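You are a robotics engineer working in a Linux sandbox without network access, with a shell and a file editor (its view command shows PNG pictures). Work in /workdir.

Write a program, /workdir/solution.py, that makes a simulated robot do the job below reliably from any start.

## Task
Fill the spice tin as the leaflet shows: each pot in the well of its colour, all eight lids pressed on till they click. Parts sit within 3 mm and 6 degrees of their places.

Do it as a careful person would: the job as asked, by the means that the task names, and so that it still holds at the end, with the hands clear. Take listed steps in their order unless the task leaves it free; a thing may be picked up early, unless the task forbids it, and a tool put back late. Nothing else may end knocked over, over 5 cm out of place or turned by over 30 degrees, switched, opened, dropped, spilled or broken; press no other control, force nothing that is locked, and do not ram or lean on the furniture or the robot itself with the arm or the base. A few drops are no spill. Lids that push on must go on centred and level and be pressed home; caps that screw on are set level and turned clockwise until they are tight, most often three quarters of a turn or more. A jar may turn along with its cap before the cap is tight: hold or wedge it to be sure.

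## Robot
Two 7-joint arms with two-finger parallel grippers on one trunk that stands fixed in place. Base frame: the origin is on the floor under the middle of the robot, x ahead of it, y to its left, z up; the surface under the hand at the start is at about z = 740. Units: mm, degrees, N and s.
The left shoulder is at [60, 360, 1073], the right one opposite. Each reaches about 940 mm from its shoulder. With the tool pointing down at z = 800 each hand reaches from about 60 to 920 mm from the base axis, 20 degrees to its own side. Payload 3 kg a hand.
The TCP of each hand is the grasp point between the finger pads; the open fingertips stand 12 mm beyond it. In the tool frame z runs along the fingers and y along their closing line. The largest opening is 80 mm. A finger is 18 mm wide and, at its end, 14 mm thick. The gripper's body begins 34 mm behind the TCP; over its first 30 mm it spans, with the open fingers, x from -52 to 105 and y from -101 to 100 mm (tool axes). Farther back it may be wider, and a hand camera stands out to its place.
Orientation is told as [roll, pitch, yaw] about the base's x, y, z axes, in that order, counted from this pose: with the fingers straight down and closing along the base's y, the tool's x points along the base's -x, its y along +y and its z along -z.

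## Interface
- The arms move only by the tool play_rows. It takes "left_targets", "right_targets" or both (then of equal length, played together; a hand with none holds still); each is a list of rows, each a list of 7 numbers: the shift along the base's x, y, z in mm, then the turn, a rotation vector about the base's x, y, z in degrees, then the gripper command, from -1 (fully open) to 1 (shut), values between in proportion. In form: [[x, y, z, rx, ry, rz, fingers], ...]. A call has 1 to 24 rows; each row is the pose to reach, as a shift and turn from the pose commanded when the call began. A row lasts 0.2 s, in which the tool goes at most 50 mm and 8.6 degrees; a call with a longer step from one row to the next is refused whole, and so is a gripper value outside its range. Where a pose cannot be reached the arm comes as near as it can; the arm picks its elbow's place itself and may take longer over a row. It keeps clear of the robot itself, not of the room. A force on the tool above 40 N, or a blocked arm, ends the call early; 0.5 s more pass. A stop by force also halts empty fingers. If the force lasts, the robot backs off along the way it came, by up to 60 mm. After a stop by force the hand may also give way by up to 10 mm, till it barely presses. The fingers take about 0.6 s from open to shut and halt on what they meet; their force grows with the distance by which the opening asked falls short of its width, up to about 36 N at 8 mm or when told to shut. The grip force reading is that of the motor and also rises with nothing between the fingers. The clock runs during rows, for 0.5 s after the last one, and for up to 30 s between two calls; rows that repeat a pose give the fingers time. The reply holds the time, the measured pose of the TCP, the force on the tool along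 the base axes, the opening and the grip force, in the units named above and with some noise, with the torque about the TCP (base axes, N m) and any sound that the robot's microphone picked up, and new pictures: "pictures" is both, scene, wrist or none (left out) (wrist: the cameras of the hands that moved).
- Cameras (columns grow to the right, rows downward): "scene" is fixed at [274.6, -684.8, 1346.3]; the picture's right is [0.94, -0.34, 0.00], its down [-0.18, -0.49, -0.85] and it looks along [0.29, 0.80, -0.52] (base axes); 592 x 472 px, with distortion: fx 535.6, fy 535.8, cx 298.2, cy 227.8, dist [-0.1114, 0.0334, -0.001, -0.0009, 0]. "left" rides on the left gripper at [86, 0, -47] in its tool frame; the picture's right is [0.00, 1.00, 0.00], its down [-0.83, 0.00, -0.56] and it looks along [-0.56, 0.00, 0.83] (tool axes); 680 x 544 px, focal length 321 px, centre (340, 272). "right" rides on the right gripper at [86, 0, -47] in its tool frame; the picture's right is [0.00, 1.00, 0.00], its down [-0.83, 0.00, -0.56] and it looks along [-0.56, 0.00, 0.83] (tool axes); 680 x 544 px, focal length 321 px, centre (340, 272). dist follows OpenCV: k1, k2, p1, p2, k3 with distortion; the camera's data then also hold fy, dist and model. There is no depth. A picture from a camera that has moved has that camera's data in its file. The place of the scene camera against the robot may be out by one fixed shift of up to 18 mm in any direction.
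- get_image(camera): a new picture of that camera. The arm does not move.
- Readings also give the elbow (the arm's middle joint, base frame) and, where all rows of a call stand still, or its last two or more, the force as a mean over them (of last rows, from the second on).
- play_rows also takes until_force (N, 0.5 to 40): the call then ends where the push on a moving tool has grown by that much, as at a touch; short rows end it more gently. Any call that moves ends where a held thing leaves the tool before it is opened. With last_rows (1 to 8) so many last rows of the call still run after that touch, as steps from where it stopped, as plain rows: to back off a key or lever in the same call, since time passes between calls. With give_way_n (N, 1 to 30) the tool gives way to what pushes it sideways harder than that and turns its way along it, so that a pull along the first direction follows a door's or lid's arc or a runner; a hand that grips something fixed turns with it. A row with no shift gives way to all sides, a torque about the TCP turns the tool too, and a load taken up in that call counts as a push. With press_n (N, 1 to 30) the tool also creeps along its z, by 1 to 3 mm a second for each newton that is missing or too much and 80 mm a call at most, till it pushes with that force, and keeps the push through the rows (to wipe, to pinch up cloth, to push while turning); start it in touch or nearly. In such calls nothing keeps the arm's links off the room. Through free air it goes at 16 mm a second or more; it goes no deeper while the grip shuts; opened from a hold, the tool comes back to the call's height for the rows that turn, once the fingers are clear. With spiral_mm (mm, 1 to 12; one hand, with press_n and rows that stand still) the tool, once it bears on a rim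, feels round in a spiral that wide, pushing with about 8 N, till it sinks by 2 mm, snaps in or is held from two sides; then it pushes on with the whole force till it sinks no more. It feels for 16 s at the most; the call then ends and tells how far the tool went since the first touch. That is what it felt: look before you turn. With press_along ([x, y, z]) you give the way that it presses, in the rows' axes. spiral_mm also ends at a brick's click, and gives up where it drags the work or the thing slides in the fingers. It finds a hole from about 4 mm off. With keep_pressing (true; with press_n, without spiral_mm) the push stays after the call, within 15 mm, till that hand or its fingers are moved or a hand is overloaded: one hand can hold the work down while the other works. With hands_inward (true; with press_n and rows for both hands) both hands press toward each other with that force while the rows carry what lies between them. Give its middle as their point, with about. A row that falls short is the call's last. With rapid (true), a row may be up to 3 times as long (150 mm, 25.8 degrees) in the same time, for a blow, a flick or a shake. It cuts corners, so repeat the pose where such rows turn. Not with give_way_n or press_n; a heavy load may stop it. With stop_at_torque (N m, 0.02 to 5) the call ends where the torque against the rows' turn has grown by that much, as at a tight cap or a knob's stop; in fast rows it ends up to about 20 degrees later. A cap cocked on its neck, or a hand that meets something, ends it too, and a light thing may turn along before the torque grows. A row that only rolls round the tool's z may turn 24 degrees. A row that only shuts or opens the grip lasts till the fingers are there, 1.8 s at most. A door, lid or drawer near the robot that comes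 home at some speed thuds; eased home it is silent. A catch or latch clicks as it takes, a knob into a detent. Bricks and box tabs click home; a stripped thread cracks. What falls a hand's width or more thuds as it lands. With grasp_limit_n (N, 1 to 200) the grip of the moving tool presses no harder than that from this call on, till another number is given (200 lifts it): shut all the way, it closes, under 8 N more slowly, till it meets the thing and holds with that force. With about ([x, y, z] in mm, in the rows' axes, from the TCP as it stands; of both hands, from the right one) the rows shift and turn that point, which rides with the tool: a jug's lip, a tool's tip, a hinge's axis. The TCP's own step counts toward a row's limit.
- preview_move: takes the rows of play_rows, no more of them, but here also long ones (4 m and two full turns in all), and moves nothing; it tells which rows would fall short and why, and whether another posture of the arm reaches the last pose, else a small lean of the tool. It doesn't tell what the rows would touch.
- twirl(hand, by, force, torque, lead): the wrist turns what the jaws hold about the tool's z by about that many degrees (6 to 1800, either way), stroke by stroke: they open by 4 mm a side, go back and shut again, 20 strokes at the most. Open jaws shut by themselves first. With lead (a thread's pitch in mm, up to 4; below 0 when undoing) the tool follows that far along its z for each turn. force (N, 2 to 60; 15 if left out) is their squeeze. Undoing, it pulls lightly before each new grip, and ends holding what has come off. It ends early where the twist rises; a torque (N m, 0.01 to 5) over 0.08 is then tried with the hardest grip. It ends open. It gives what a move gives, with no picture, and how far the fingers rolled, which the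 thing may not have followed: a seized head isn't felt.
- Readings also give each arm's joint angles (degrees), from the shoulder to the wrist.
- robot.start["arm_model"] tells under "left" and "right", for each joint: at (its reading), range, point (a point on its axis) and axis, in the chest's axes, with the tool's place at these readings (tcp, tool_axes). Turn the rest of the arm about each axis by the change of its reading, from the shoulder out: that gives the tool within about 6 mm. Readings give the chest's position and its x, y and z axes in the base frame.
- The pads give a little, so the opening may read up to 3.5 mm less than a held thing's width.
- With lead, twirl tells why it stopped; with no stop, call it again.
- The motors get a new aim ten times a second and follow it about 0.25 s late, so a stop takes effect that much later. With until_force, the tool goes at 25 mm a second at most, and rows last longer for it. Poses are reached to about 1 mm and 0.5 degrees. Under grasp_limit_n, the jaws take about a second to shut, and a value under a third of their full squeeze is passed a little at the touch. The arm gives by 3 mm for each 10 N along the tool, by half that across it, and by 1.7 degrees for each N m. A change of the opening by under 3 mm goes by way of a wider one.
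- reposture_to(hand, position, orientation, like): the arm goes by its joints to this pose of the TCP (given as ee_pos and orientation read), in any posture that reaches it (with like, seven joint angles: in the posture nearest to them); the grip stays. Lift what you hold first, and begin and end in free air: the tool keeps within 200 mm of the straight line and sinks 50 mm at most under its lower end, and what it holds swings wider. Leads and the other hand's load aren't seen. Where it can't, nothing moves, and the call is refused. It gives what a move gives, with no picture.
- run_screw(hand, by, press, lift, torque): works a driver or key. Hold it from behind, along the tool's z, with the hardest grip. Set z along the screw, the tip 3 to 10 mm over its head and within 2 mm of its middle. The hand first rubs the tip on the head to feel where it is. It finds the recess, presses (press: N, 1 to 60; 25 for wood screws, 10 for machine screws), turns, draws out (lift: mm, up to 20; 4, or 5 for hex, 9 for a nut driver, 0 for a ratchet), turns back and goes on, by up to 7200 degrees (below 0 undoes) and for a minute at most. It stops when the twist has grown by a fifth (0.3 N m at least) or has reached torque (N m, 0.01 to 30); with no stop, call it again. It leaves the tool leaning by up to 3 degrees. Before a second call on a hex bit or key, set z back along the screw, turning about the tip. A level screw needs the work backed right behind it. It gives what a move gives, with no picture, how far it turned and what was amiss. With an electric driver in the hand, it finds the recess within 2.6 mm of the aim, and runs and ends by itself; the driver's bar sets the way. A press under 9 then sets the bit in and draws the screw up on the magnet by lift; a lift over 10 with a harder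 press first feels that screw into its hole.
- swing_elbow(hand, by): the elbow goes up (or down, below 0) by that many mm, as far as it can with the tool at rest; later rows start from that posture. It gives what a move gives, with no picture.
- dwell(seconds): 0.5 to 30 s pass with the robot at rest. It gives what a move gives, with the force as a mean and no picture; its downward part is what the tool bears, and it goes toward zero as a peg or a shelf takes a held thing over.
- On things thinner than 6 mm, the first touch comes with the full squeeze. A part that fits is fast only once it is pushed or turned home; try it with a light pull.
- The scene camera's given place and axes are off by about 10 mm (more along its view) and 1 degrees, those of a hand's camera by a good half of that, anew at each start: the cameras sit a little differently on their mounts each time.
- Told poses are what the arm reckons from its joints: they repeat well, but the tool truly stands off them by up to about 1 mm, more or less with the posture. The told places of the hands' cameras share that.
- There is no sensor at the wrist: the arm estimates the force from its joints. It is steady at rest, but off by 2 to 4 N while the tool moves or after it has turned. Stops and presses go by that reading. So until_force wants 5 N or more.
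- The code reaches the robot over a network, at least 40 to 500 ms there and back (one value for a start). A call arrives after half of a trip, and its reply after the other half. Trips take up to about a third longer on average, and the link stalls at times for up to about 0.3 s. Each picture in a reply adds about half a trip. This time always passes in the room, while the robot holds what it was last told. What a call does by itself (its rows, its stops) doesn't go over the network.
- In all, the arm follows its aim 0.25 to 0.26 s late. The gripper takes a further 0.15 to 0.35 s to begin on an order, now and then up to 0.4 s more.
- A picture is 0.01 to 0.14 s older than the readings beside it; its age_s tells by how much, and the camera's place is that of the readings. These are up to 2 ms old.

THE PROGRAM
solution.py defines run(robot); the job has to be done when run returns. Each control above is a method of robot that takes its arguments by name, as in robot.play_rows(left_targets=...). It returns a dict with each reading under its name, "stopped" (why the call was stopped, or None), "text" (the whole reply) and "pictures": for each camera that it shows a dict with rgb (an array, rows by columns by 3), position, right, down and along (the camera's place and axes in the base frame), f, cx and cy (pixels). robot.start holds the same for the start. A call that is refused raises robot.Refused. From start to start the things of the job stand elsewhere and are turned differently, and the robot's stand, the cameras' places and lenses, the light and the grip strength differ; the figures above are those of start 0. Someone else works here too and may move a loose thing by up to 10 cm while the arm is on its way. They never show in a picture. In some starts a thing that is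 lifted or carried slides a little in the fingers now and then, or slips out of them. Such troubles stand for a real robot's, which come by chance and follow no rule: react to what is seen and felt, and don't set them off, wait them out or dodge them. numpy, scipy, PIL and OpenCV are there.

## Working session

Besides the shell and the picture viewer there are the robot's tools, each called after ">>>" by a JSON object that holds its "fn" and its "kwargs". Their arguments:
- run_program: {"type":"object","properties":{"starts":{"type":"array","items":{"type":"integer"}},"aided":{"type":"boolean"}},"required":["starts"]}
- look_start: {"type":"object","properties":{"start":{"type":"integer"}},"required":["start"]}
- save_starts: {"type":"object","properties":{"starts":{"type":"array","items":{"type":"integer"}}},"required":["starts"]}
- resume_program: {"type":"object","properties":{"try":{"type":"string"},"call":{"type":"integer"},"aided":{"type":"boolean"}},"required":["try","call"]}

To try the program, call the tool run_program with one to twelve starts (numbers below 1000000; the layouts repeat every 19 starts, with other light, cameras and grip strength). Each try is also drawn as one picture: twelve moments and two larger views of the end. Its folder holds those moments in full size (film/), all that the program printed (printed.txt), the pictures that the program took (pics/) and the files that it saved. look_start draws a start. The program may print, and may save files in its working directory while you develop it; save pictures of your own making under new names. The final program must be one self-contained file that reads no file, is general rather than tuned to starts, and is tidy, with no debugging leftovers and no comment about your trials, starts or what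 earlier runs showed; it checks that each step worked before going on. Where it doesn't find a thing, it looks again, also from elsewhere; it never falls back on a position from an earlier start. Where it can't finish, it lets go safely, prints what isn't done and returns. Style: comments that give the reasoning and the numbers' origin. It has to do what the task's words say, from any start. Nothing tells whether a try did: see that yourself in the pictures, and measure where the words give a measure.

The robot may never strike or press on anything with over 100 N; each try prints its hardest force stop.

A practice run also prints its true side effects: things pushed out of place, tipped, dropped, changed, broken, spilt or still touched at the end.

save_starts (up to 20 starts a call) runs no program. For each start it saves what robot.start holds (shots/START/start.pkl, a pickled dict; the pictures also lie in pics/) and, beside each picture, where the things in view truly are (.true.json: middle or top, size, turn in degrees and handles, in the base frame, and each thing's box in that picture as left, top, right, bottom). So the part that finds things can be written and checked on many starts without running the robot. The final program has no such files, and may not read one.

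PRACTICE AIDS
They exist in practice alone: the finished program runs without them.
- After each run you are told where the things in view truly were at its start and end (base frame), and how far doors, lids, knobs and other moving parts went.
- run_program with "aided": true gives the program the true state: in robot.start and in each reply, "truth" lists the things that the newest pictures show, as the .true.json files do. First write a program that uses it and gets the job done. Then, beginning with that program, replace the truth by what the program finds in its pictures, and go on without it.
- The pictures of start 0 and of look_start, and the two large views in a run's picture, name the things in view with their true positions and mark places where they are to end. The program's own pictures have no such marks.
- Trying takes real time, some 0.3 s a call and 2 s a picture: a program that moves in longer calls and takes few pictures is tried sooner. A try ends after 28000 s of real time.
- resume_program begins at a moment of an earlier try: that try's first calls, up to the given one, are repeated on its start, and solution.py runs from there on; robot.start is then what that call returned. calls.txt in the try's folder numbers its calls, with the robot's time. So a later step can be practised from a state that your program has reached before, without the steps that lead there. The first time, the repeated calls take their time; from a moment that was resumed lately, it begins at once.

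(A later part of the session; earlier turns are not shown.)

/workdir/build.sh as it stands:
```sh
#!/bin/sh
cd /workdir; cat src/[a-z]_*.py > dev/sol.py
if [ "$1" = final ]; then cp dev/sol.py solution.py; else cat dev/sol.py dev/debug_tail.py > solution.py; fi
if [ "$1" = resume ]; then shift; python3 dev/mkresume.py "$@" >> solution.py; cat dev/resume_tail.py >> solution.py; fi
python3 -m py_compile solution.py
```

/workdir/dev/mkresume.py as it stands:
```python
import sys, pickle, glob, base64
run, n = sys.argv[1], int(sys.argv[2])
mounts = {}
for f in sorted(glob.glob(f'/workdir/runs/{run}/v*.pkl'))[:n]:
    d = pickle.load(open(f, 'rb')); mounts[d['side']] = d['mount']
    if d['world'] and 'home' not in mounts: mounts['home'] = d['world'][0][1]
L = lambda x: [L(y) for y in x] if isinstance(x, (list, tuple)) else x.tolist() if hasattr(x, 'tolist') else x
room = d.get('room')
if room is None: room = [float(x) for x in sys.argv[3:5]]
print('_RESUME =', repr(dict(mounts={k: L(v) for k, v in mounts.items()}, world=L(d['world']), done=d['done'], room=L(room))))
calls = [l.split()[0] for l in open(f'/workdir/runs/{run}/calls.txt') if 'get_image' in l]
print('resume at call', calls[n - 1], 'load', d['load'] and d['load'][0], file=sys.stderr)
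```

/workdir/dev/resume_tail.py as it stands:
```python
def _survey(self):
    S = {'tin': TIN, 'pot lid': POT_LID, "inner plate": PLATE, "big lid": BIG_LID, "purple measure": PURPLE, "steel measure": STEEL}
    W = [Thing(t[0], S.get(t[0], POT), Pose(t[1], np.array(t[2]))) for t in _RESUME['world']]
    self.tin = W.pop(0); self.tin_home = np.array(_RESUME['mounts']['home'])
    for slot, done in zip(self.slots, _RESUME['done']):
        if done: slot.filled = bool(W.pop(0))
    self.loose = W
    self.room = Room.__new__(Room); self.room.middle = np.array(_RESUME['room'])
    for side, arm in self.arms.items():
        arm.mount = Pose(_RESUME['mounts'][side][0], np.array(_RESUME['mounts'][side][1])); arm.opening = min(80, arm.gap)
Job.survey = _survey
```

```bash
cd /workdir && ls dev runs | head -120; cat dev/fallen.py dev/tf.py dev/dv.py dev/sab_collect.py dev/debug_tail.py dev/ed.py
```

```text
dev:
cal1.py
col.py
collect.py
debug_tail.py
dv.py
ed.py
fallen.py
fcal.pkl
fcal.py
fcal2.pkl
fcal2.py
fing.pkl
fing.py
fing2.py
found19.pkl
found20.pkl
found21.pkl
found22.pkl
found23.pkl
found24.pkl
found25.pkl
found26.pkl
found27.pkl
found28.pkl
found29.pkl
found30.pkl
found31.pkl
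found32.pkl
found33.pkl
found34.pkl
found35.pkl
found36.pkl
found37.pkl
mL14.npy
mR14.npy
meas.py
mkresume.py
mounts.pkl
opt.py
opt2.py
p2.py
p3.py
prof.py
resume_tail.py
rz.py
rzm.py
sab_collect.py
slides.py
sol.py
sum.sh
td.py
tf.py
tm.py
tp.py

runs:
002_start14
003_start14
004_start14
005_start14
006_start1
006_start10
007_start19
007_start20
007_start21
007_start22
007_start23
007_start24
007_start25
007_start26
007_start27
007_start28
008_start29
008_start30
008_start31
008_start32
008_start33
008_start34
008_start35
008_start36
008_start37
009_start12
010_start10
011_start0
011_start12
012_start0
012_start12
013_start0
014_start0
015_start39
015_start43
015_start46
015_start48
015_start49
015_start51
016_start39
016_start43
016_start44
016_start46
016_start47
016_start48
016_start52
016_start56
017_start48
017_start52
018_start48
019_start57
019_start58
019_start63
019_start65
import re,glob
from dv import *
KEY={'pot lid':'pot lid','purple measure':'purple','steel measure':'steel'}
def cases():
    C=[]
    for f in sorted(glob.glob('/workdir/runs/019*/log.txt')):
        run=f.split('/')[-2]
        for l in open(f):
            if 'DATA' in l:
                name,ns,p=eval(l.split('DATA ')[1]); C.append((run,name,ns,p))
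    C.append(('018_start48','steel measure',list(range(13,19)),[571,72,752]))
    return C
def truth_of(vs):
    T={(t['name'],tuple(t['centre'])):t for v in vs for t in v.truth}
    return list(T.values())
if __name__=='__main__':
    T=[]; seen=set()
    for run,name,ns,p in cases():
        vs=[rv(run,n) for n in ns]
        for t in truth_of(vs):
            k=(run,t['name'],round(t['centre'][0]/10),round(t['centre'][1]/10))
            if t['tilt']>22 and k not in seen:
                v=nearest_views(vs,np.array(t['centre']))[0]
                if not v.shows(np.array([t['centre']])).all(): continue
                seen.add(k); print(len(T),run,ns,t['name'],t['centre'],t['tilt'],t['yaw'])
                T.append(draw(v,[],t['centre'],60,300,txt=f"{len(T)} {t['tilt']}"))
    tile(T,5)
import time
from fallen import *
cv2.setNumThreads(1)
MID={POT:(0,0,19),POT_LID:(0,0,12),PURPLE:(34,0,7.4),STEEL:(37,0,5.4)}
def shape_of(n): return POT_LID if n=='pot lid' else PURPLE if 'purple' in n else STEEL if 'steel' in n else POT if n.endswith(' pot') else None
def items():
    seen=set()
    for run,name,ns,p in cases():
        vs=[rv(run,n) for n in ns]
        for t in truth_of(vs):
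            k=(run,t['name'],round(t['centre'][0]/10),round(t['centre'][1]/10)); sh=shape_of(t['name'])
            if sh and k not in seen and (t['tilt']>22 or not any(apart(o.pose.apply(MID.get(o.shape,0*Z)),t['centre'])<15 for o in vs[0].world if o.name!='ghost')) and sum(v.shows(np.array([t['centre']]))[0] for v in vs)>1:
                seen.add(k); yield run,ns,t
def one(a):
    run,ns,t=a; vs=[rv(run,n) for n in ns]; sh=shape_of(t['name']); c=np.array(t['centre']); t0=time.time()
    oth=[o for o in vs[0].world if o.name!='ghost' and (o.shape is TIN or np.linalg.norm(o.middle-c)>15)]
    spots=np.array(list(itertools.product(c[0]+np.arange(-110,170,6),c[1]+np.arange(-150,130,6),(758,776))))
    S=unexplained([v.without(oth) for v in vs],spots,8); d=[apart(s,c) for s in S]; k=int(np.argmin(d))
    o=f"{run} {ns[0]} {t['name']} tilt {t['tilt']} rank {k} d {d[k]:.0f} dz {S[k][2]-c[2]:.0f} "
    R=[]
    for s in [S[k]]+[s for s,x in zip(S,d) if x>70][:2]:
        near=[x for x in oth if apart(x.pose.p,s)<x.shape.radius+sh.radius+60]
        R.append(tumbled(sh,s,nearest_views(vs,s,near),near))
    th,val=R[0]
    return o+f"sup {val:.2f} err {th.pose.apply(MID[sh])-c} tilt {th.pose.tilt:.0f} false {[(round(float(v),2),round(x.pose.tilt)) for x,v in R[1:]]} {time.time()-t0:.0f}s", draw(nearest_views(vs,c)[0],[th],c,60,260)
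if __name__=='__main__':
    from multiprocessing import Pool
    T=[]
    for o,im in Pool(2).imap(one,list(items())): print(len(T),o,flush=True); T.append(im)
    tile(T,6)
import sys; sys.path.insert(0,'/workdir/dev')
from sol import *
import pickle
from PIL import Image
np.set_printoptions(suppress=True,linewidth=200,precision=2)
def raw(s,n): return pickle.load(open(f'/workdir/data/{s}/{n}.pkl','rb'))
def load(s,n,mount=NOMINAL_MOUNT):
    d=raw(s,n); v=View(d['pic'],d['pose'][0],d.get('gap',80),mount); v.truth=d['truth']; return v
def draw(v,things,c=None,hw=60,size=450,others=(),flip=True,dots=True,txt=''):
    if c is None: uv=np.array([340,272.]); k=size/680
    else: uv=v.project(np.array(c,float)); k=size/2/(hw*v.focal/v.camera.local(c)[2])
    s=-k if flip else k
    M=np.array([[s,0,size/2-s*uv[0]],[0,s,size/2-s*uv[1]]])
    im=cv2.warpAffine(v.rgb,M,(size,size),flags=cv2.INTER_CUBIC); im=(255*(im/255.)**.75).astype(np.uint8)
    for j,t in enumerate(things if dots else []):
        P=outline(t,v,[o for o in others if o is not t])[0]
        if len(P):
          for q in v.project(t.pose.apply(P))@M[:,:2].T+M[:,2]:
            cv2.circle(im,(int(q[0]*4),int(q[1]*4)),4,[(255,0,0),(0,255,0),(0,255,255),(255,0,255),(255,255,0),(0,0,255)][j%6],-1,cv2.LINE_AA,2)
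    if txt: cv2.putText(im,txt,(4,16),0,.5,(255,255,0))
    return im
def tile(T,cols,out='/tmp/a.png'):
    T=list(T)
    while len(T)%cols: T.append(T[0]*0)
    Image.fromarray(np.vstack([np.hstack(T[i:i+cols]) for i in range(0,len(T),cols)])).save(out)
def mload(s,n):
    return load(s,n,Pose(*pickle.load(open('/workdir/dev/mounts.pkl','rb'))[s,raw(s,n)['hand'][0]]))
SURVEY=[f's{h}{i}' for h in 'lr' for i in range(6)]+['hl','hr']
def truths(s):
    T={}
    for n in SURVEY+['t0','t1','t2']:
        for t in raw(s,n)['truth']: T[t['name'],round(t['centre'][0]/1),round(t['centre'][1]/1)]=t
    U=[]
    for t in T.values():
        if not any(u['name']==t['name'] and apart(u['centre'],t['centre'])<5 for u in U): U.append(t)
    return U
SHAPES={'tin':TIN,'pot lid':POT_LID,'inner plate':PLATE,'big lid':BIG_LID,'purple measure':PURPLE,'steel measure':STEEL}
def mk(t): return Thing(t[0],SHAPES.get(t[0],POT),Pose(t[1],t[2]))
def rv(run,n):
    import glob
    d=pickle.load(open(f'/workdir/runs/{run}/v{n:03d}.pkl','rb')); pic=dict(d['pic']); pic['rgb']=cv2.imdecode(pic['rgb'],1)
    v=View(pic,d['tcp'],d['gap'],Pose(*d['mount'])); v.truth=d['truth']; v.n=n; v.run=run; v.side=d['side']
    v.load=mk(d['load']) if d['load'] else None; v.world=[mk(t) for t in d['world']]; v.done=d['done']
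    v.held=v.load.at(v.hand@v.load.pose) if v.load else None
    return v
def job_at(run,n):
    """A Job with the recorded state of that picture, without a robot."""
    class R: start={}
    d=pickle.load(open(f'/workdir/runs/{run}/v{n:03d}.pkl','rb')); j=Job(R); W=[mk(t) for t in d['world']]
    j.tin=W.pop(0)
    for slot,done in zip(j.slots,d['done']):
        if done: slot.filled=bool(W.pop(0))
    j.loose=W; j.room=Room.__new__(Room); j.room.middle=d['room']; return j

# ---- DEV: tumble parts on purpose and photograph them ----
def _work(self):
    self.survey(); rng = np.random.default_rng(int(self.tin.pose.p[0] * 1000))
    things = [t for t in self.loose if t.shape in (PURPLE, STEEL)] + [t for t in self.loose if t.shape is POT_LID][:3] + [t for t in self.loose if t.shape is POT][:3]
    for k, thing in enumerate(things):
        try:
            G = GRASPS[thing.shape]; T = grasp_costs(thing, self.others(thing), self.room)
            c, side, i = min((np.min(t + G.lean * .3), s, np.argmin(t + G.lean * .3)) for s, t in T.items())
            if c == np.inf: continue
            arm = self.use(side); self.pick(thing, G, i)
            intin = k == len(things) - 1
            places = [self.tin.pose.shifted((rng.uniform(-30, 30), rng.uniform(-30, 30), 80))] if intin else self.stopovers(thing)
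            for lean, place in itertools.product((75, 70, 65), places):
                pose = Pose((0, 0, 55 + (0 if thing.shape.round else 60)), turn(lean * Y)) @ arm.load.pose
                spin = self.best_spin(place, upright(pose.p * (1, 1, 0), pose.yaw).inverse() @ pose)
                if spin: break
            self.lower_to(place @ spin); arm.load = None; arm.set_opening(80)
            arm.move(arm.pose.shifted(80 * arm.pose.R[:, 2])); arm.move(arm.over(arm.pose))
            points = self.table_points(); views = self.scan(points[apart(points.T, place.p) < 140], 3)
            log('DATA', (thing.name, [v.n for v in views], place.p.round().tolist()))
            self.loose.append(Thing('ghost', Shape([tube(thing.shape.radius * .6 + 35, 0, 45)]), place))
        except Setback as e: log('!! skip', e); self.free_hand()
Job.work = _work


# ---- DEV ONLY ----
import pickle as _pk, time as _time, traceback as _tb
np.set_printoptions(suppress=True, precision=1, linewidth=250)
_LOG = []; _N = [0]; _TRUTH = [None]; _R = [None]
def log(*a):
    with open('log.txt', 'a') as f: print(f"[{_R[0]['time_s'] if _R[0] else 0:.0f}]", *a, file=f)
_MID = {TIN: (0,0,38), PLATE: (0,0,10.3), BIG_LID: (0,0,23.5), POT: (0,0,19), POT_LID: (0,0,12), PURPLE: (34,0,7.4), STEEL: (37,0,5.4)}
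def _err(th):
    if not _TRUTH[0]: return ''
    c = th.pose.apply(_MID[th.shape]); key = {TIN:'spice tin',PLATE:'plate',BIG_LID:'big round',POT:' pot',POT_LID:'pot lid',PURPLE:'purple',STEEL:'steel'}[th.shape]
    T = [t for t in _TRUTH[0] if key in t['name'] and np.linalg.norm(c - t['centre']) < 30]
    if not T: return 'err -'
    t = min(T, key=lambda t: np.linalg.norm(c - t['centre']))
    return f"err {c - t['centre']} tilt {th.pose.tilt:.1f}/{t['tilt']}" + ('' if th.shape.round else f" dyaw {wrap(th.pose.yaw - t['yaw']):.1f}")
def _P(p): return f"{p.p} y{p.yaw:.1f} t{p.tilt:.1f}"
def _look(self):
    self.call('get_image', camera=self.side); reply = self.readings; _TRUTH[0] = reply.get('truth'); _N[0] += 1
    v = View(reply["pictures"][self.side], self.pose.p, self.gap, self.mount); v.n = _N[0]
    pic = dict(reply["pictures"][self.side]); pic['rgb'] = cv2.imencode('.jpg', pic['rgb'], [1, 97, cv2.IMWRITE_JPEG_SAMPLING_FACTOR, cv2.IMWRITE_JPEG_SAMPLING_FACTOR_444])[1]
    J = _JOB[0]; S = lambda t: (t.name, t.pose.p, t.pose.R)
    _pk.dump(dict(pic=pic, tcp=self.pose.p, gap=self.gap, mount=(self.mount.p, self.mount.R), truth=_TRUTH[0], side=self.side,
                  load=S(self.load) if self.load else None, world=[S(t) for t in J.others()] if J.tin else [], room=J.room and J.room.middle, done=[bool(s.filled) for s in J.slots]), open(f'v{_N[0]:03d}.pkl', 'wb'))
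    return v
Arm.look = _look
_JOB = [None]
def _wrap(cls, name, before=None, after=None):
    if not hasattr(cls, name): return
    f = getattr(cls, name)
    def g(self, *a, **k):
        if before: before(self, *a, **k)
        try: r = f(self, *a, **k)
        except Setback as e:
            if not hasattr(e, 'told'): e.told = 1; log('!! SETBACK in', name, str(e)[:150])
            raise
        if after: after(self, r, *a, **k)
        return r
    setattr(cls, name, g)
def _init(self, r, *a): _JOB[0] = self; _R[0] = self.arms['left'].readings
_wrap(Job, '__init__', after=_init)
def _played(self, r, poses, **k):
    R = self.readings
    extra = [l[:110].replace('the force on the tool changed by as much as was asked; the commanded pose now li', 'FORCE') for l in R['text'].split('\n') if not l.startswith(('left_','right_','chest','time_s','left joints','right joints'))]
    if R['left_elbow'][1] > 470 and R['left_ee_pos'][1] < 500: log('!! elbow', R['left_elbow'])
    extra = [e for e in extra if not e.startswith(('stops so', 'hardest'))]
    if extra: log('    play', self.side[0], k, 'left', poses[-1].p - self.pose.p, 'F', R[self.side + '_force'], 'gap', self.gap, extra)
_wrap(Arm, 'play', after=_played)
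_wrap(Job, 'recover', before=lambda s, slot: log('!! RECOVER', slot.label, _P(s.arm.pose), s.arm.gap, [l[:150] for l in _R[0]['text'].split('\n') if l.startswith(('heard', 'stopped'))]))
_wrap(Job, 'plan', after=lambda s, r, th, slot: log('PLAN', slot.label, _P(th.pose), f'cost {r[0]:.1f}', r[1], 'lean', GRASPS[th.shape].lean[r[2]], 'w', GRASPS[th.shape].width[r[2]], 'via ' + _P(r[3]) if r[3] else ''))
_wrap(Job, 'recheck', after=lambda s, r, th, views: log('  recheck', [v.n for v in views], r, f'{support(th, views, s.others(th)):.2f}', _P(th.pose), _err(th)))
_G = [None]; _simplest = simplest
def simplest(g, views, others=()):
    _G[0] = g, [_support(x, views, others) for x in g]; return _simplest(g, views, others)
def _cl(s, r):
    view, h = r; arm = s.arm; log('  load', view.n, ' '.join(f'{x:.2f}' for x in _G[0][1]), arm.load.pose.p, 'axis', np.degrees(arm.load.pose.R[:2, 2]), 'gap', arm.gap, _err(h))
_wrap(Job, 'check_load', after=_cl)
_wrap(Job, 'pick', after=lambda s, r, th, G, g: log('  picked', s.arm.load.pose.p, np.degrees(s.arm.load.pose.R[:2, 2]), s.arm.gap, np.int32(_R[0][s.arm.side + '_joint angles'])))
_SUP = [0]; _support = support
def support(*a, **k):
    _SUP[0] = _support(*a, **k); return _SUP[0]
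_wrap(Job, 'track_tin', after=lambda s, r, views, *a: log('  tin', [v.n for v in views][-3:], r, f'{_SUP[0]:.2f}', _P(s.tin.pose), _err(s.tin)))
_wrap(Job, 'take_stock', after=lambda s, r, views, **k: log('STOCK', views[0].n, views[-1].n, k, 'missing', [x.label for x in s.missing()], [(t.name, _P(t.pose)) for t in s.loose if t.pose.tilt > .1]))
_wrap(Job, 'find_missing', before=lambda s, *a, **k: log('!! FIND', [x.label for x in s.missing()], a))
def _pa(s, r, slot, views):
    log('  sits', slot.label, [x.n for x in views], *((r.middle - s.part_in(slot).middle, f'tilt {r.pose.tilt:.1f}', np.round(_G[0][1], 2).tolist(), _err(r)) if r else [None]))
_wrap(Job, 'part_at', after=_pa)
_wrap(Job, 'slide_tin', before=lambda s, by: log('SLIDE', by))
_run = run
def run(robot):
    t = _time.process_time()
    try: _run(robot)
    except BaseException: log(_tb.format_exc()); print(_tb.format_exc()[-300:])
    log('END', [s.label for s in _JOB[0].slots if not s.filled], f'cpu {_time.process_time() - t:.0f} pics {_N[0]}')
def sub(path, old, new, count=1):
    path = '/workdir/' + path
    s = open(path).read()
    assert s.count(old) >= 1, (path, old)
    open(path, 'w').write(s.replace(old, new, count))
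def between(path, a, b, new):
    path = '/workdir/' + path
    s = open(path).read(); i = s.index(a); j = s.index(b, i + 1) if b else len(s)
    open(path, 'w').write(s[:i] + new + s[j:])
M, V, F, P, A, J, D = 'src/a_model.py', 'src/b_vision.py', 'src/c_find.py', 'src/d_plan.py', 'src/e_arm.py', 'src/f_job.py', 'dev/debug_tail.py'
```

```bash
cd /workdir && ./build.sh && cat dev/sum.sh && df -h /workdir | tail -1 && du -sh runs
```

```text
for r in /workdir/runs/$1*; do echo == $(basename $r); grep -E "!!|END|SLIDE|Error|reach" $r/log.txt | grep -v "FIND \[\]" | cut -c1-${2:-150} | head -${3:-14}; done
/dev/vda        252G  4.6G   77G   6% /
3.2G	runs
```

>>> {"fn": "run_program", "kwargs": {"starts": [78,79,80,83,85,88,91,92,93,76], "aided": true}}

```text
start 78: the program ran to its end; ended at 1047 s after 584 calls; force stops 0; side effects: none; picture: runs/020_start78/film.png
truly, at the start (base frame, mm): round spice tin middle [685.0, 30.0, 790.0], turned -90.0 degrees; salt pot middle [510.0, 498.0, 759.0], turned 17.0 degrees; chilli pot middle [424.0, -49.0, 759.0], turned 155.0 degrees; turmeric pot middle [541.0, 322.0, 771.0], turned -43.0 degrees; mustard pot middle [439.0, 141.0, 759.0], turned -12.0 degrees; curry leaf pot middle [607.0, -200.0, 771.0], turned -91.0 degrees; dal pot middle [600.0, 499.0, 759.0], turned 162.0 degrees; cumin pot middle [433.0, -384.0, 759.0], turned 76.0 degrees; small steel measure middle [732.0, 182.0, 757.0], turned 0.0 degrees; purple measure middle [729.0, -122.0, 759.0], turned 0.0 degrees; notched inner plate middle [717.0, 342.0, 762.0], turned -90.0 degrees; pot lid middle [440.0, 60.0, 752.0], turned -115.0 degrees; pot lid middle [433.0, 303.0, 752.0], turned -29.0 degrees; pot lid middle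 [528.0, 59.0, 764.0], turned -136.0 degrees; pot lid middle [433.0, -180.0, 752.0], turned 139.0 degrees; pot lid middle [517.0, -126.0, 764.0], turned -90.0 degrees
truly, at the end (base frame, mm): round spice tin middle [685.0, 30.0, 790.0], turned -90.0 degrees; small steel measure middle [645.0, 31.0, 822.0], turned -90.0 degrees; big round lid middle [685.0, 30.0, 842.0], turned -151.0 degrees
salt pot: it is not where it was
mustard pot: it slipped out of the fingers
purple measure: it is not seen to sit right
purple measure: it did not go home
The tin is filled and shut.

start 79: the program ran to its end; ended at 1162 s after 544 calls; force stops 0; side effects: none; picture: runs/020_start79/film.png
truly, at the start (base frame, mm): round spice tin middle [685.0, 80.0, 790.0], turned -90.0 degrees; salt pot middle [589.0, 427.0, 771.0], turned 51.0 degrees; chilli pot middle [453.0, -156.0, 759.0], turned -26.0 degrees; turmeric pot middle [512.0, 173.0, 771.0], turned 68.0 degrees; mustard pot middle [435.0, 171.0, 759.0], turned 70.0 degrees; curry leaf pot middle [543.0, -120.0, 771.0], turned 37.0 degrees; dal pot middle [595.0, 324.0, 771.0], turned -33.0 degrees; cumin pot middle [505.0, -44.0, 771.0], turned -3.0 degrees; small steel measure middle [781.0, 285.0, 757.0], turned -60.0 degrees; purple measure middle [729.0, -72.0, 759.0], turned 0.0 degrees; notched inner plate middle [765.0, 469.0, 762.0], turned 76.0 degrees; pot lid middle [517.0, 314.0, 764.0], turned -90.0 degrees; pot lid middle [505.0, 72.0, 764.0], turned 36.0 degrees; pot lid middle [431.0, 385.0, 752.0], turned 14.0 degrees; pot lid middle [430.0, 251.0, 752.0], turned -69.0 degrees; pot lid middle [423.0, -241.0, 752.0], turned -114.0 degrees
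truly, at the end (base frame, mm): round spice tin middle [685.0, 80.0, 790.0], turned -90.0 degrees; small steel measure middle [645.0, 79.0, 822.0], turned -90.0 degrees; purple measure middle [728.0, 81.0, 824.0], turned -90.0 degrees; notched inner plate middle [686.0, 80.0, 824.0], turned -90.0 degrees; big round lid middle [685.0, 80.0, 842.0], turned -68.0 degrees
salt pot: it slipped out of the fingers
dal pot: it slipped out of the fingers
The tin is filled and shut.

start 80: the program ran to its end; ended at 945 s after 497 calls; force stops 0; side effects: none; picture: runs/020_start80/film.png
truly, at the start (base frame, mm): round spice tin middle [679.0, 142.0, 790.0], turned -90.0 degrees; salt pot middle [562.0, 523.0, 771.0], turned -109.0 degrees; chilli pot middle [426.0, -35.0, 759.0], turned 1.0 degrees; turmeric pot middle [453.0, 50.0, 759.0], turned 143.0 degrees; mustard pot middle [450.0, 501.0, 759.0], turned 103.0 degrees; curry leaf pot middle [560.0, -44.0, 771.0], turned -144.0 degrees; dal pot middle [526.0, 342.0, 771.0], turned 157.0 degrees; cumin pot middle [555.0, -343.0, 759.0], turned 156.0 degrees; small steel measure middle [699.0, 283.0, 757.0], turned -3.0 degrees; purple measure middle [678.0, 2.0, 759.0], turned 178.0 degrees; notched inner plate middle [734.0, 500.0, 762.0], turned -12.0 degrees; pot lid middle [428.0, 366.0, 752.0], turned -55.0 degrees; pot lid middle [434.0, 139.0, 752.0], turned -121.0 degrees; pot lid middle [419.0, 263.0, 752.0], turned 154.0 degrees; pot lid middle [427.0, -184.0, 752.0], turned 53.0 degrees; pot lid middle [522.0, 192.0, 764.0], turned 108.0 degrees
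truly, at the end (base frame, mm): round spice tin middle [679.0, 142.0, 790.0], turned -90.0 degrees; small steel measure middle [638.0, 139.0, 822.0], turned -90.0 degrees; purple measure middle [721.0, 143.0, 824.0], turned -90.0 degrees; notched inner plate middle [680.0, 141.0, 824.0], turned -90.0 degrees; big round lid middle [679.0, 142.0, 842.0], turned -64.0 degrees
salt pot: it is not where it was
The tin is filled and shut.

start 83: the program ran to its end; ended at 935 s after 521 calls; force stops 0; side effects: none; picture: runs/020_start83/film.png
truly, at the start (base frame, mm): round spice tin middle [685.0, 180.0, 790.0], turned -90.0 degrees; salt pot middle [425.0, 322.0, 759.0], turned 125.0 degrees; chilli pot middle [520.0, 0.0, 771.0], turned -148.0 degrees; turmeric pot middle [427.0, 534.0, 759.0], turned -98.0 degrees; mustard pot middle [518.0, 522.0, 771.0], turned 6.0 degrees; curry leaf pot middle [624.0, 20.0, 771.0], turned -151.0 degrees; dal pot middle [504.0, 376.0, 771.0], turned 112.0 degrees; cumin pot middle [424.0, 114.0, 759.0], turned -124.0 degrees; small steel measure middle [763.0, 406.0, 757.0], turned -131.0 degrees; purple measure middle [729.0, 28.0, 759.0], turned 0.0 degrees; notched inner plate middle [726.0, 583.0, 762.0], turned 12.0 degrees; pot lid middle [425.0, 452.0, 752.0], turned -164.0 degrees; pot lid middle [422.0, -67.0, 752.0], turned 28.0 degrees; pot lid middle [444.0, 209.0, 752.0], turned 148.0 degrees; pot lid middle [536.0, -140.0, 764.0], turned 142.0 degrees; pot lid middle [433.0, 25.0, 752.0], turned -76.0 degrees
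truly, at the end (base frame, mm): round spice tin middle [685.0, 180.0, 790.0], turned -90.0 degrees; small steel measure middle [643.0, 178.0, 822.0], turned -90.0 degrees; purple measure middle [728.0, 183.0, 824.0], turned -90.0 degrees; notched inner plate middle [685.0, 179.0, 824.0], turned -90.0 degrees; big round lid middle [685.0, 180.0, 842.0], turned -68.0 degrees
chilli pot's lid: it is not where it was
purple measure: it cannot be put in as it is held
purple measure: it cannot be put in as it is held
The tin is filled and shut.

start 85: the program ran to its end; ended at 1391 s after 698 calls; force stops 0; side effects: none; picture: runs/020_start85/film.png
truly, at the start (base frame, mm): round spice tin middle [735.0, 130.0, 790.0], turned -90.0 degrees; salt pot middle [643.0, 599.0, 759.0], turned -45.0 degrees; chilli pot middle [489.0, -149.0, 759.0], turned 110.0 degrees; turmeric pot middle [677.0, 414.0, 771.0], turned -117.0 degrees; mustard pot middle [490.0, 218.0, 759.0], turned 166.0 degrees; curry leaf pot middle [608.0, -127.0, 771.0], turned 134.0 degrees; dal pot middle [546.0, 536.0, 771.0], turned 83.0 degrees; cumin pot middle [483.0, -19.0, 759.0], turned -4.0 degrees; small steel measure middle [782.0, 282.0, 757.0], turned 0.0 degrees; purple measure middle [779.0, -22.0, 759.0], turned 0.0 degrees; notched inner plate middle [848.0, 478.0, 762.0], turned 74.0 degrees; pot lid middle [674.0, 296.0, 764.0], turned -26.0 degrees; pot lid middle [659.0, 494.0, 764.0], turned -164.0 degrees; pot lid middle [569.0, 215.0, 764.0], turned -19.0 degrees; pot lid middle [472.0, 357.0, 752.0], turned 136.0 degrees; pot lid middle [523.0, 68.0, 761.0], turned -126.0 degrees
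truly, at the end (base frame, mm): round spice tin middle [735.0, 130.0, 790.0], turned -90.0 degrees; small steel measure middle [600.0, 97.0, 757.0], turned -116.0 degrees; purple measure middle [778.0, 132.0, 824.0], turned -90.0 degrees; notched inner plate middle [735.0, 130.0, 824.0], turned -90.0 degrees; big round lid middle [769.0, -182.0, 775.0], turned -90.0 degrees
curry leaf pot: it is not where it was
steel measure: it slipped out of the fingers
steel measure: the hand cannot get at it
steel measure: it is not to be seen
steel measure: the hand cannot get at it
steel measure: the hand cannot get at it
steel measure: the hand cannot get at it
steel measure: it is not to be seen
steel measure: the hand cannot get at it
steel measure: the hand cannot get at it
Stopped: the steel measure could not be put in.
Not done: steel measure, big lid

start 88: the program ran to its end; ended at 831 s after 458 calls; force stops 0; side effects: none; picture: runs/020_start88/film.png
truly, at the start (base frame, mm): round spice tin middle [688.0, 14.0, 790.0], turned 5.0 degrees; salt pot middle [571.0, 503.0, 759.0], turned -125.0 degrees; chilli pot middle [432.0, -163.0, 759.0], turned -27.0 degrees; turmeric pot middle [418.0, 29.0, 759.0], turned 88.0 degrees; mustard pot middle [443.0, 347.0, 759.0], turned -28.0 degrees; curry leaf pot middle [569.0, -202.0, 771.0], turned -10.0 degrees; dal pot middle [563.0, 398.0, 771.0], turned 19.0 degrees; cumin pot middle [508.0, -285.0, 771.0], turned 65.0 degrees; small steel measure middle [740.0, 240.0, 757.0], turned 18.0 degrees; purple measure middle [431.0, -268.0, 747.0], turned 95.0 degrees; notched inner plate middle [743.0, 408.0, 762.0], turned 160.0 degrees; pot lid middle [434.0, 462.0, 752.0], turned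 -22.0 degrees; pot lid middle [638.0, 194.0, 764.0], turned 5.0 degrees; pot lid middle [556.0, 268.0, 764.0], turned 160.0 degrees; pot lid middle [517.0, -85.0, 764.0], turned 166.0 degrees; pot lid middle [424.0, -64.0, 752.0], turned 149.0 degrees
truly, at the end (base frame, mm): round spice tin middle [689.0, 14.0, 790.0], turned 4.0 degrees; small steel measure middle [693.0, -29.0, 822.0], turned 3.0 degrees; purple measure middle [684.0, 56.0, 824.0], turned 5.0 degrees; notched inner plate middle [689.0, 14.0, 824.0], turned 4.0 degrees; big round lid middle [689.0, 14.0, 842.0], turned -67.0 degrees
The tin is filled and shut.

start 91: the program ran to its end; ended at 910 s after 498 calls; force stops 0; side effects: none; picture: runs/020_start91/film.png
truly, at the start (base frame, mm): round spice tin middle [667.0, 102.0, 790.0], turned 1.0 degrees; salt pot middle [514.0, 107.0, 771.0], turned -178.0 degrees; chilli pot middle [436.0, 23.0, 759.0], turned -98.0 degrees; turmeric pot middle [446.0, 424.0, 759.0], turned 117.0 degrees; mustard pot middle [593.0, 343.0, 771.0], turned 30.0 degrees; curry leaf pot middle [454.0, -238.0, 759.0], turned 98.0 degrees; dal pot middle [426.0, 252.0, 759.0], turned -46.0 degrees; cumin pot middle [534.0, -82.0, 771.0], turned 113.0 degrees; small steel measure middle [732.0, 232.0, 757.0], turned 0.0 degrees; purple measure middle [729.0, -72.0, 759.0], turned 0.0 degrees; notched inner plate middle [777.0, 450.0, 762.0], turned 176.0 degrees; pot lid middle [571.0, 556.0, 752.0], turned 7.0 degrees; pot lid middle [518.0, -1.0, 764.0], turned 171.0 degrees; pot lid middle [436.0, 114.0, 752.0], turned -136.0 degrees; pot lid middle [527.0, -231.0, 764.0], turned -4.0 degrees; pot lid middle [535.0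, -158.0, 764.0], turned 174.0 degrees
truly, at the end (base frame, mm): round spice tin middle [667.0, 102.0, 790.0], turned 1.0 degrees; small steel measure middle [669.0, 60.0, 822.0], turned 1.0 degrees; purple measure middle [665.0, 144.0, 824.0], turned 1.0 degrees; notched inner plate middle [667.0, 102.0, 824.0], turned 1.0 degrees; big round lid middle [667.0, 102.0, 842.0], turned -66.0 degrees
salt pot: it is not where it was
The tin is filled and shut.

start 92: the program ran to its end; ended at 991 s after 546 calls; force stops 0; side effects: none; picture: runs/020_start92/film.png
truly, at the start (base frame, mm): round spice tin middle [735.0, 80.0, 790.0], turned -90.0 degrees; salt pot middle [658.0, 542.0, 759.0], turned -179.0 degrees; chilli pot middle [626.0, -185.0, 771.0], turned -87.0 degrees; turmeric pot middle [584.0, 403.0, 771.0], turned -136.0 degrees; mustard pot middle [559.0, 164.0, 771.0], turned 14.0 degrees; curry leaf pot middle [655.0, -401.0, 759.0], turned 163.0 degrees; dal pot middle [483.0, 305.0, 759.0], turned 45.0 degrees; cumin pot middle [470.0, -167.0, 759.0], turned -100.0 degrees; small steel measure middle [476.0, 230.0, 745.0], turned -180.0 degrees; purple measure middle [779.0, -72.0, 759.0], turned 0.0 degrees; notched inner plate middle [767.0, 392.0, 762.0], turned -90.0 degrees; pot lid middle [590.0, 246.0, 764.0], turned 64.0 degrees; pot lid middle [477.0, 455.0, 752.0], turned -58.0 degrees; pot lid middle [567.0, 80.0, 764.0], turned -90.0 degrees; pot lid middle [487.0, 40.0, 752.0], turned -1.0 degrees; pot lid middle [475.0, 122.0, 752.0], turned 72.0 degrees
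truly, at the end (base frame, mm): round spice tin middle [736.0, 81.0, 790.0], turned -90.0 degrees; small steel measure middle [695.0, 81.0, 822.0], turned -90.0 degrees; purple measure middle [779.0, 84.0, 824.0], turned -90.0 degrees; notched inner plate middle [737.0, 82.0, 824.0], turned -90.0 degrees; big round lid middle [736.0, 81.0, 842.0], turned -73.0 degrees
inner plate: it did not go home
inner plate: it is not where it was
The tin is filled and shut.

start 93: the program ran to its end; ended at 823 s after 455 calls; force stops 0; side effects: none; picture: runs/020_start93/film.png
truly, at the start (base frame, mm): round spice tin middle [651.0, 226.0, 790.0], turned 95.0 degrees; salt pot middle [536.0, 656.0, 771.0], turned 15.0 degrees; chilli pot middle [564.0, -22.0, 771.0], turned -14.0 degrees; turmeric pot middle [456.0, 314.0, 759.0], turned -176.0 degrees; mustard pot middle [425.0, 567.0, 759.0], turned 57.0 degrees; curry leaf pot middle [489.0, -109.0, 771.0], turned 53.0 degrees; dal pot middle [423.0, 483.0, 759.0], turned 114.0 degrees; cumin pot middle [593.0, 65.0, 771.0], turned -90.0 degrees; small steel measure middle [708.0, 415.0, 757.0], turned -171.0 degrees; purple measure middle [729.0, 78.0, 759.0], turned 0.0 degrees; notched inner plate middle [759.0, 559.0, 762.0], turned -6.0 degrees; pot lid middle [602.0, 449.0, 764.0], turned 138.0 degrees; pot lid middle [418.0, 123.0, 752.0], turned 76.0 degrees; pot lid middle [422.0, 233.0, 752.0], turned 60.0 degrees; pot lid middle [418.0, 11.0, 752.0], turned 7.0 degrees; pot lid middle [517.0, 74.0, 764.0], turned -90.0 degrees
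truly, at the end (base frame, mm): round spice tin middle [651.0, 226.0, 790.0], turned 95.0 degrees; big round lid middle [651.0, 226.0, 842.0], turned -70.0 degrees
mustard pot: it is not where it was
The tin is filled and shut.

start 76: the program ran to its end; ended at 1262 s after 634 calls; force stops 0; side effects: none; picture: runs/020_start76/film.png
truly, at the start (base frame, mm): round spice tin middle [735.0, 180.0, 790.0], turned -90.0 degrees; salt pot middle [591.0, 503.0, 771.0], turned 25.0 degrees; chilli pot middle [477.0, 57.0, 759.0], turned 161.0 degrees; turmeric pot middle [585.0, 259.0, 771.0], turned 87.0 degrees; mustard pot middle [661.0, 331.0, 771.0], turned 131.0 degrees; curry leaf pot middle [559.0, -243.0, 771.0], turned -158.0 degrees; dal pot middle [556.0, 601.0, 771.0], turned -78.0 degrees; cumin pot middle [643.0, 15.0, 771.0], turned -90.0 degrees; small steel measure middle [782.0, 332.0, 757.0], turned 0.0 degrees; purple measure middle [779.0, 28.0, 759.0], turned 0.0 degrees; notched inner plate middle [793.0, 586.0, 762.0], turned 37.0 degrees; pot lid middle [474.0, 356.0, 752.0], turned 172.0 degrees; pot lid middle [494.0, 269.0, 752.0], turned 3.0 degrees; pot lid middle [578.0, 373.0, 764.0], turned 99.0 degrees; pot lid middle [479.0, -34.0, 752.0], turned -112.0 degrees; pot lid middle [588.0, -154.0, 764.0], turned 3.0 degrees
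truly, at the end (base frame, mm): round spice tin middle [735.0, 180.0, 790.0], turned -90.0 degrees; small steel measure middle [479.0, 35.0, 745.0], turned 96.0 degrees; purple measure middle [778.0, 181.0, 824.0], turned -90.0 degrees; notched inner plate middle [736.0, 180.0, 824.0], turned -90.0 degrees; big round lid middle [769.0, -132.0, 775.0], turned -90.0 degrees
chilli pot: it is not where it was
steel measure: it slipped out of the fingers
steel measure: the hand cannot get at it
steel measure: the fingers missed it
steel measure: the fingers missed it
steel measure: the hand cannot get at it
steel measure: it is not where it was
Stopped: the steel measure could not be put in.
Not done: steel measure, big lid
```

```bash
cd /workdir && for s in 85 76; do echo == $s; grep -n "PLAN steel" runs/020_start$s/log.txt | head -1; n=$(grep -n "PLAN steel" runs/020_start$s/log.txt | head -1 | cut -d: -f1); tail -n +$n runs/020_start$s/log.txt | cut -c1-260 | head -48; done
```

```text
== 85
200:[766] PLAN steel measure [744.6 281.8 752. ] y0.2 t0.0 cost 17.1 left lean 35.0 w 28.2 via [500. 100. 740.] y-135.0 t0.0
[766] PLAN steel measure [744.6 281.8 752. ] y0.2 t0.0 cost 17.1 left lean 35.0 w 28.2 via [500. 100. 740.] y-135.0 t0.0
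[780]   recheck [118] None 0.71 [744.6 281.7 752. ] y0.6 t0.0 err [-0.4  0.1  0.4] tilt 0.0/0 dyaw 0.6
[784]   recheck [119] None 0.66 [745.  281.7 752. ] y0.5 t0.0 err [-0.   0.1  0.4] tilt 0.0/0 dyaw 0.5
[784]   recheck [119, 118] None 0.72 [744.9 281.7 752. ] y0.6 t0.0 err [-0.1  0.1  0.4] tilt 0.0/0 dyaw 0.6
[789]   picked [  5.8  -0.2 -20.7] [-32.7   0.1] 24.4 [ 12  47 -12  96  70  42  60]
[794] !! SETBACK in play it slipped out of the fingers
[794] !! RECOVER steel measure [597.7 169.  861.8] y28.5 t15.1 0.0 ['stopped in row 7 (left hand): the held thing left the tool; the commanded pose is now the measured one']
[806]   tin [120, 121] True 0.79 [735.2 129.7 751.1] y-89.6 t0.0 err [ 0.2 -0.3 -0.9] tilt 0.0/0 dyaw 0.4
[806] !! FIND ['steel measure'] (array([597.7, 169. , 861.8]),)
[825] STOCK 124 129 {} missing [] [('steel measure', '[619.6 127.5 744.4] y-113.2 t31.7')]
[825] STOCK 124 129 {'levels': array([770., 794., 818., 842.])} missing [] [('steel measure', '[619.6 127.5 744.4] y-113.2 t31.7')]
[825] PLAN steel measure [619.6 127.5 744.4] y-113.2 t31.7 cost inf left lean -45.0 w 28.2 
[825] PLAN steel measure [619.6 127.5 744.4] y-113.2 t31.7 cost inf left lean -45.0 w 28.2 
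[825] PLAN steel measure [619.6 127.5 744.4] y-113.2 t31.7 cost inf left lean -45.0 w 28.2 
[825] PLAN steel measure [619.6 127.5 744.4] y-113.2 t31.7 cost inf left lean -45.0 w 28.2 
[825] PLAN steel measure [619.6 127.5 744.4] y-113.2 t31.7 cost inf left lean -45.0 w 28.2 
[825] PLAN steel measure [619.6 127.5 744.4] y-113.2 t31.7 cost inf left lean -45.0 w 28.2 
[825] PLAN steel measure [619.6 127.5 744.4] y-113.2 t31.7 cost inf left lean -45.0 w 28.2 
[825] PLAN steel measure [619.6 127.5 744.4] y-113.2 t31.7 cost inf left lean -45.0 w 28.2 
[825] PLAN steel measure [619.6 127.5 744.4] y-113.2 t31.7 cost inf left lean -45.0 w 28.2 
[825] PLAN steel measure [619.6 127.5 744.4] y-113.2 t31.7 cost inf left lean -45.0 w 28.2 
[825] PLAN steel measure [619.6 127.5 744.4] y-113.2 t31.7 cost inf left lean -45.0 w 28.2 
[825] PLAN steel measure [619.6 127.5 744.4] y-113.2 t31.7 cost inf left lean -45.0 w 28.2 
[825] PLAN steel measure [619.6 127.5 744.4] y-113.2 t31.7 cost inf left lean -45.0 w 28.2 
[825] PLAN steel measure [619.6 127.5 744.4] y-113.2 t31.7 cost inf left lean -45.0 w 28.2 
[825] PLAN steel measure [619.6 127.5 744.4] y-113.2 t31.7 cost inf left lean -45.0 w 28.2 
[825] PLAN steel measure [619.6 127.5 744.4] y-113.2 t31.7 cost inf left lean -45.0 w 28.2 
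[825] PLAN steel measure [619.6 127.5 744.4] y-113.2 t31.7 cost inf left lean -45.0 w 28.2 
[825] !! RECOVER steel measure [721.5 175.3 990.1] y-0.2 t19.8 80.1 []
[863]   tin [130, 131] True 0.79 [735.3 129.6 751.2] y-89.6 t0.0 err [ 0.3 -0.4 -0.8] tilt 0.0/0 dyaw 0.4
[863]   tin [130, 131] True 0.79 [735.3 129.6 751.2] y-89.6 t0.0 err [ 0.3 -0.4 -0.8] tilt 0.0/0 dyaw 0.4
[863]   sits steel measure [130, 131] None
[863] !! FIND ['steel measure'] (array([721.5, 175.3, 990.1]),)
[888] STOCK 134 140 {} missing ['steel measure'] []
[888] STOCK 134 140 {'levels': array([770., 794., 818., 842.])} missing ['steel measure'] []
[954] STOCK 143 155 {} missing ['steel measure'] []
[954] STOCK 143 155 {'levels': array([770., 794., 818., 842.])} missing ['steel measure'] []
[954] !! RECOVER steel measure [755.2 -82.9 990.5] y0.4 t0.2 79.6 []
[999]   tin [156, 157] True 0.79 [735.1 129.6 751. ] y-89.6 t0.0 err [ 0.1 -0.4 -1. ] tilt 0.0/0 dyaw 0.4
[999] !! FIND ['steel measure'] (array([755.2, -82.9, 990.5]),)
[1014] STOCK 160 165 {} missing [] [('steel measure', '[879.9 161.4 767.7] y-92.3 t48.0')]
[1014] STOCK 160 165 {'levels': array([770., 794., 818., 842.])} missing [] [('steel measure', '[879.9 161.4 767.7] y-92.3 t48.0')]
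[1014] PLAN steel measure [879.9 161.4 767.7] y-92.3 t48.0 cost inf left lean -45.0 w 28.2 
[1014] PLAN steel measure [879.9 161.4 767.7] y-92.3 t48.0 cost inf left lean -45.0 w 28.2 
[1014] PLAN steel measure [879.9 161.4 767.7] y-92.3 t48.0 cost inf left lean -45.0 w 28.2 
[1014] PLAN steel measure [879.9 161.4 767.7] y-92.3 t48.0 cost inf left lean -45.0 w 28.2 
[1014] PLAN steel measure [879.9 161.4 767.7] y-92.3 t48.0 cost inf left lean -45.0 w 28.2 
[1014] PLAN steel measure [879.9 161.4 767.7] y-92.3 t48.0 cost inf left lean -45.0 w 28.2 
== 76
200:[752] PLAN steel measure [745.1 331.5 752. ] y-0.1 t0.0 cost 17.0 left lean 35.0 w 28.2 via [500. 100. 740.] y-135.0 t0.0
[752] PLAN steel measure [745.1 331.5 752. ] y-0.1 t0.0 cost 17.0 left lean 35.0 w 28.2 via [500. 100. 740.] y-135.0 t0.0
[767]   recheck [118] None 0.73 [744.8 331.6 752. ] y-0.2 t0.0 err [-0.2 -0.5  0.4] tilt 0.0/0 dyaw -0.2
[771]   recheck [119] None 0.68 [744.8 331.9 752. ] y0.0 t0.0 err [-0.2 -0.1  0.4] tilt 0.0/0 dyaw 0.0
[771]   recheck [119, 118] None 0.75 [744.8 331.8 752. ] y0.3 t0.0 err [-0.2 -0.   0.4] tilt 0.0/0 dyaw 0.3
[775]   picked [  6.4  -0.3 -21.3] [-32.8   0. ] 24.5 [ 1 47 -5 96 62 41 59]
[780] !! SETBACK in play it slipped out of the fingers
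[780] !! RECOVER steel measure [601.6 193.6 863. ] y32.1 t14.8 0.0 ['heard: thud', 'stopped in row 7 (left hand): the held thing left the tool; the commanded pose is now the measured one']
[793]   tin [120, 121] True 0.78 [735.2 179.3 751.1] y-90.1 t0.0 err [ 0.2 -0.7 -0.9] tilt 0.0/0 dyaw -0.1
[793] !! FIND ['steel measure'] (array([601.6, 193.6, 863. ]),)
[811] STOCK 124 129 {} missing [] [('steel measure', '[861.4 223.5 751.7] y83.8 t55.6')]
[811] STOCK 124 129 {'levels': array([770., 794., 818., 842.])} missing [] [('steel measure', '[861.4 223.5 751.7] y83.8 t55.6')]
[811] PLAN steel measure [861.4 223.5 751.7] y83.8 t55.6 cost inf left lean -45.0 w 28.2 
[811] !! RECOVER steel measure [721.4 223.6 989.2] y75.0 t0.4 79.9 []
[840]   tin [130, 131] True 0.78 [735.1 179.5 751.3] y-90.1 t0.0 err [ 0.1 -0.5 -0.7] tilt 0.0/0 dyaw -0.1
[840]   tin [130, 131] True 0.78 [735.1 179.5 751.3] y-90.2 t0.0 err [ 0.1 -0.5 -0.7] tilt 0.0/0 dyaw -0.2
[840]   sits steel measure [130, 131] None
[840] !! FIND ['steel measure'] (array([721.4, 223.6, 989.2]),)
[866] STOCK 134 140 {} missing ['steel measure'] []
[866] STOCK 134 140 {'levels': array([770., 794., 818., 842.])} missing ['steel measure'] []
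[945] STOCK 143 157 {} missing [] [('steel measure', '[583.7 145.  746.6] y-60.6 t18.8')]
[945] STOCK 143 157 {'levels': array([770., 794., 818., 842.])} missing [] [('steel measure', '[583.7 145.  746.6] y-60.6 t18.8')]
[945] PLAN steel measure [583.7 145.  746.6] y-60.6 t18.8 cost 26.2 left lean 40.0 w 28.2 via [500. 100. 740.] y90.0 t0.0
[945] PLAN steel measure [583.7 145.  746.6] y-60.6 t18.8 cost inf left lean -45.0 w 28.2 
[945] PLAN steel measure [583.7 145.  746.6] y-60.6 t18.8 cost 26.2 left lean 40.0 w 28.2 via [440.  75. 740.] y45.0 t0.0
[945] PLAN steel measure [583.7 145.  746.6] y-60.6 t18.8 cost 26.2 left lean 40.0 w 28.2 via [500.   0. 740.] y90.0 t0.0
[945] PLAN steel measure [583.7 145.  746.6] y-60.6 t18.8 cost 26.2 left lean 40.0 w 28.2 via [440.  75. 740.] y45.0 t0.0
[945] PLAN steel measure [583.7 145.  746.6] y-60.6 t18.8 cost 26.2 left lean 40.0 w 28.2 via [440.  50. 740.] y45.0 t0.0
[945] PLAN steel measure [583.7 145.  746.6] y-60.6 t18.8 cost 26.2 left lean 40.0 w 28.2 via [440.  75. 740.] y45.0 t0.0
[945] PLAN steel measure [583.7 145.  746.6] y-60.6 t18.8 cost 26.2 left lean 40.0 w 28.2 via [440.  75. 740.] y45.0 t0.0
[945] PLAN steel measure [583.7 145.  746.6] y-60.6 t18.8 cost inf left lean -45.0 w 28.2 
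[945] PLAN steel measure [583.7 145.  746.6] y-60.6 t18.8 cost inf left lean -45.0 w 28.2 
[945] PLAN steel measure [583.7 145.  746.6] y-60.6 t18.8 cost inf left lean -45.0 w 28.2 
[945] PLAN steel measure [583.7 145.  746.6] y-60.6 t18.8 cost 26.2 left lean 40.0 w 28.2 via [440.  75. 740.] y45.0 t0.0
[945] PLAN steel measure [583.7 145.  746.6] y-60.6 t18.8 cost inf left lean -45.0 w 28.2 
[945] PLAN steel measure [583.7 145.  746.6] y-60.6 t18.8 cost 26.2 left lean 40.0 w 28.2 via [560.   0. 752.] y90.0 t0.0
[945] PLAN steel measure [583.7 145.  746.6] y-60.6 t18.8 cost inf left lean -45.0 w 28.2 
[945] PLAN steel measure [583.7 145.  746.6] y-60.6 t18.8 cost inf left lean -45.0 w 28.2 
[945] PLAN steel measure [583.7 145.  746.6] y-60.6 t18.8 cost inf left lean -45.0 w 28.2 
[945] PLAN steel measure [583.7 145.  746.6] y-60.6 t18.8 cost inf left lean -45.0 w 28.2 
[945] PLAN steel measure [583.7 145.  746.6] y-60.6 t18.8 cost inf left lean -45.0 w 28.2 
[945] PLAN steel measure [583.7 145.  746.6] y-60.6 t18.8 cost inf left lean -45.0 w 28.2 
[945] PLAN steel measure [583.7 145.  746.6] y-60.6 t18.8 cost 26.2 left lean 40.0 w 28.2 via [500.  75. 740.] y90.0 t0.0
[945] PLAN steel measure [583.7 145.  746.6] y-60.6 t18.8 cost inf left lean -45.0 w 28.2 
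[945] PLAN steel measure [583.7 145.  746.6] y-60.6 t18.8 cost inf left lean -45.0 w 28.2 
[945] PLAN steel measure [583.7 145.  746.6] y-60.6 t18.8 cost inf left lean -45.0 w 28.2 
[945] PLAN steel measure [583.7 145.  746.6] y-60.6 t18.8 cost 26.2 left lean 40.0 w 28.2 via [500.  75. 740.] y90.0 t0.0
[945] PLAN steel measure [583.7 145.  746.6] y-60.6 t18.8 cost inf left lean -45.0 w 28.2 
[945] PLAN steel measure [583.7 145.  746.6] y-60.6 t18.8 cost 26.2 left lean 40.0 w 28.2 via [500.  75. 740.] y90.0 t0.0
```

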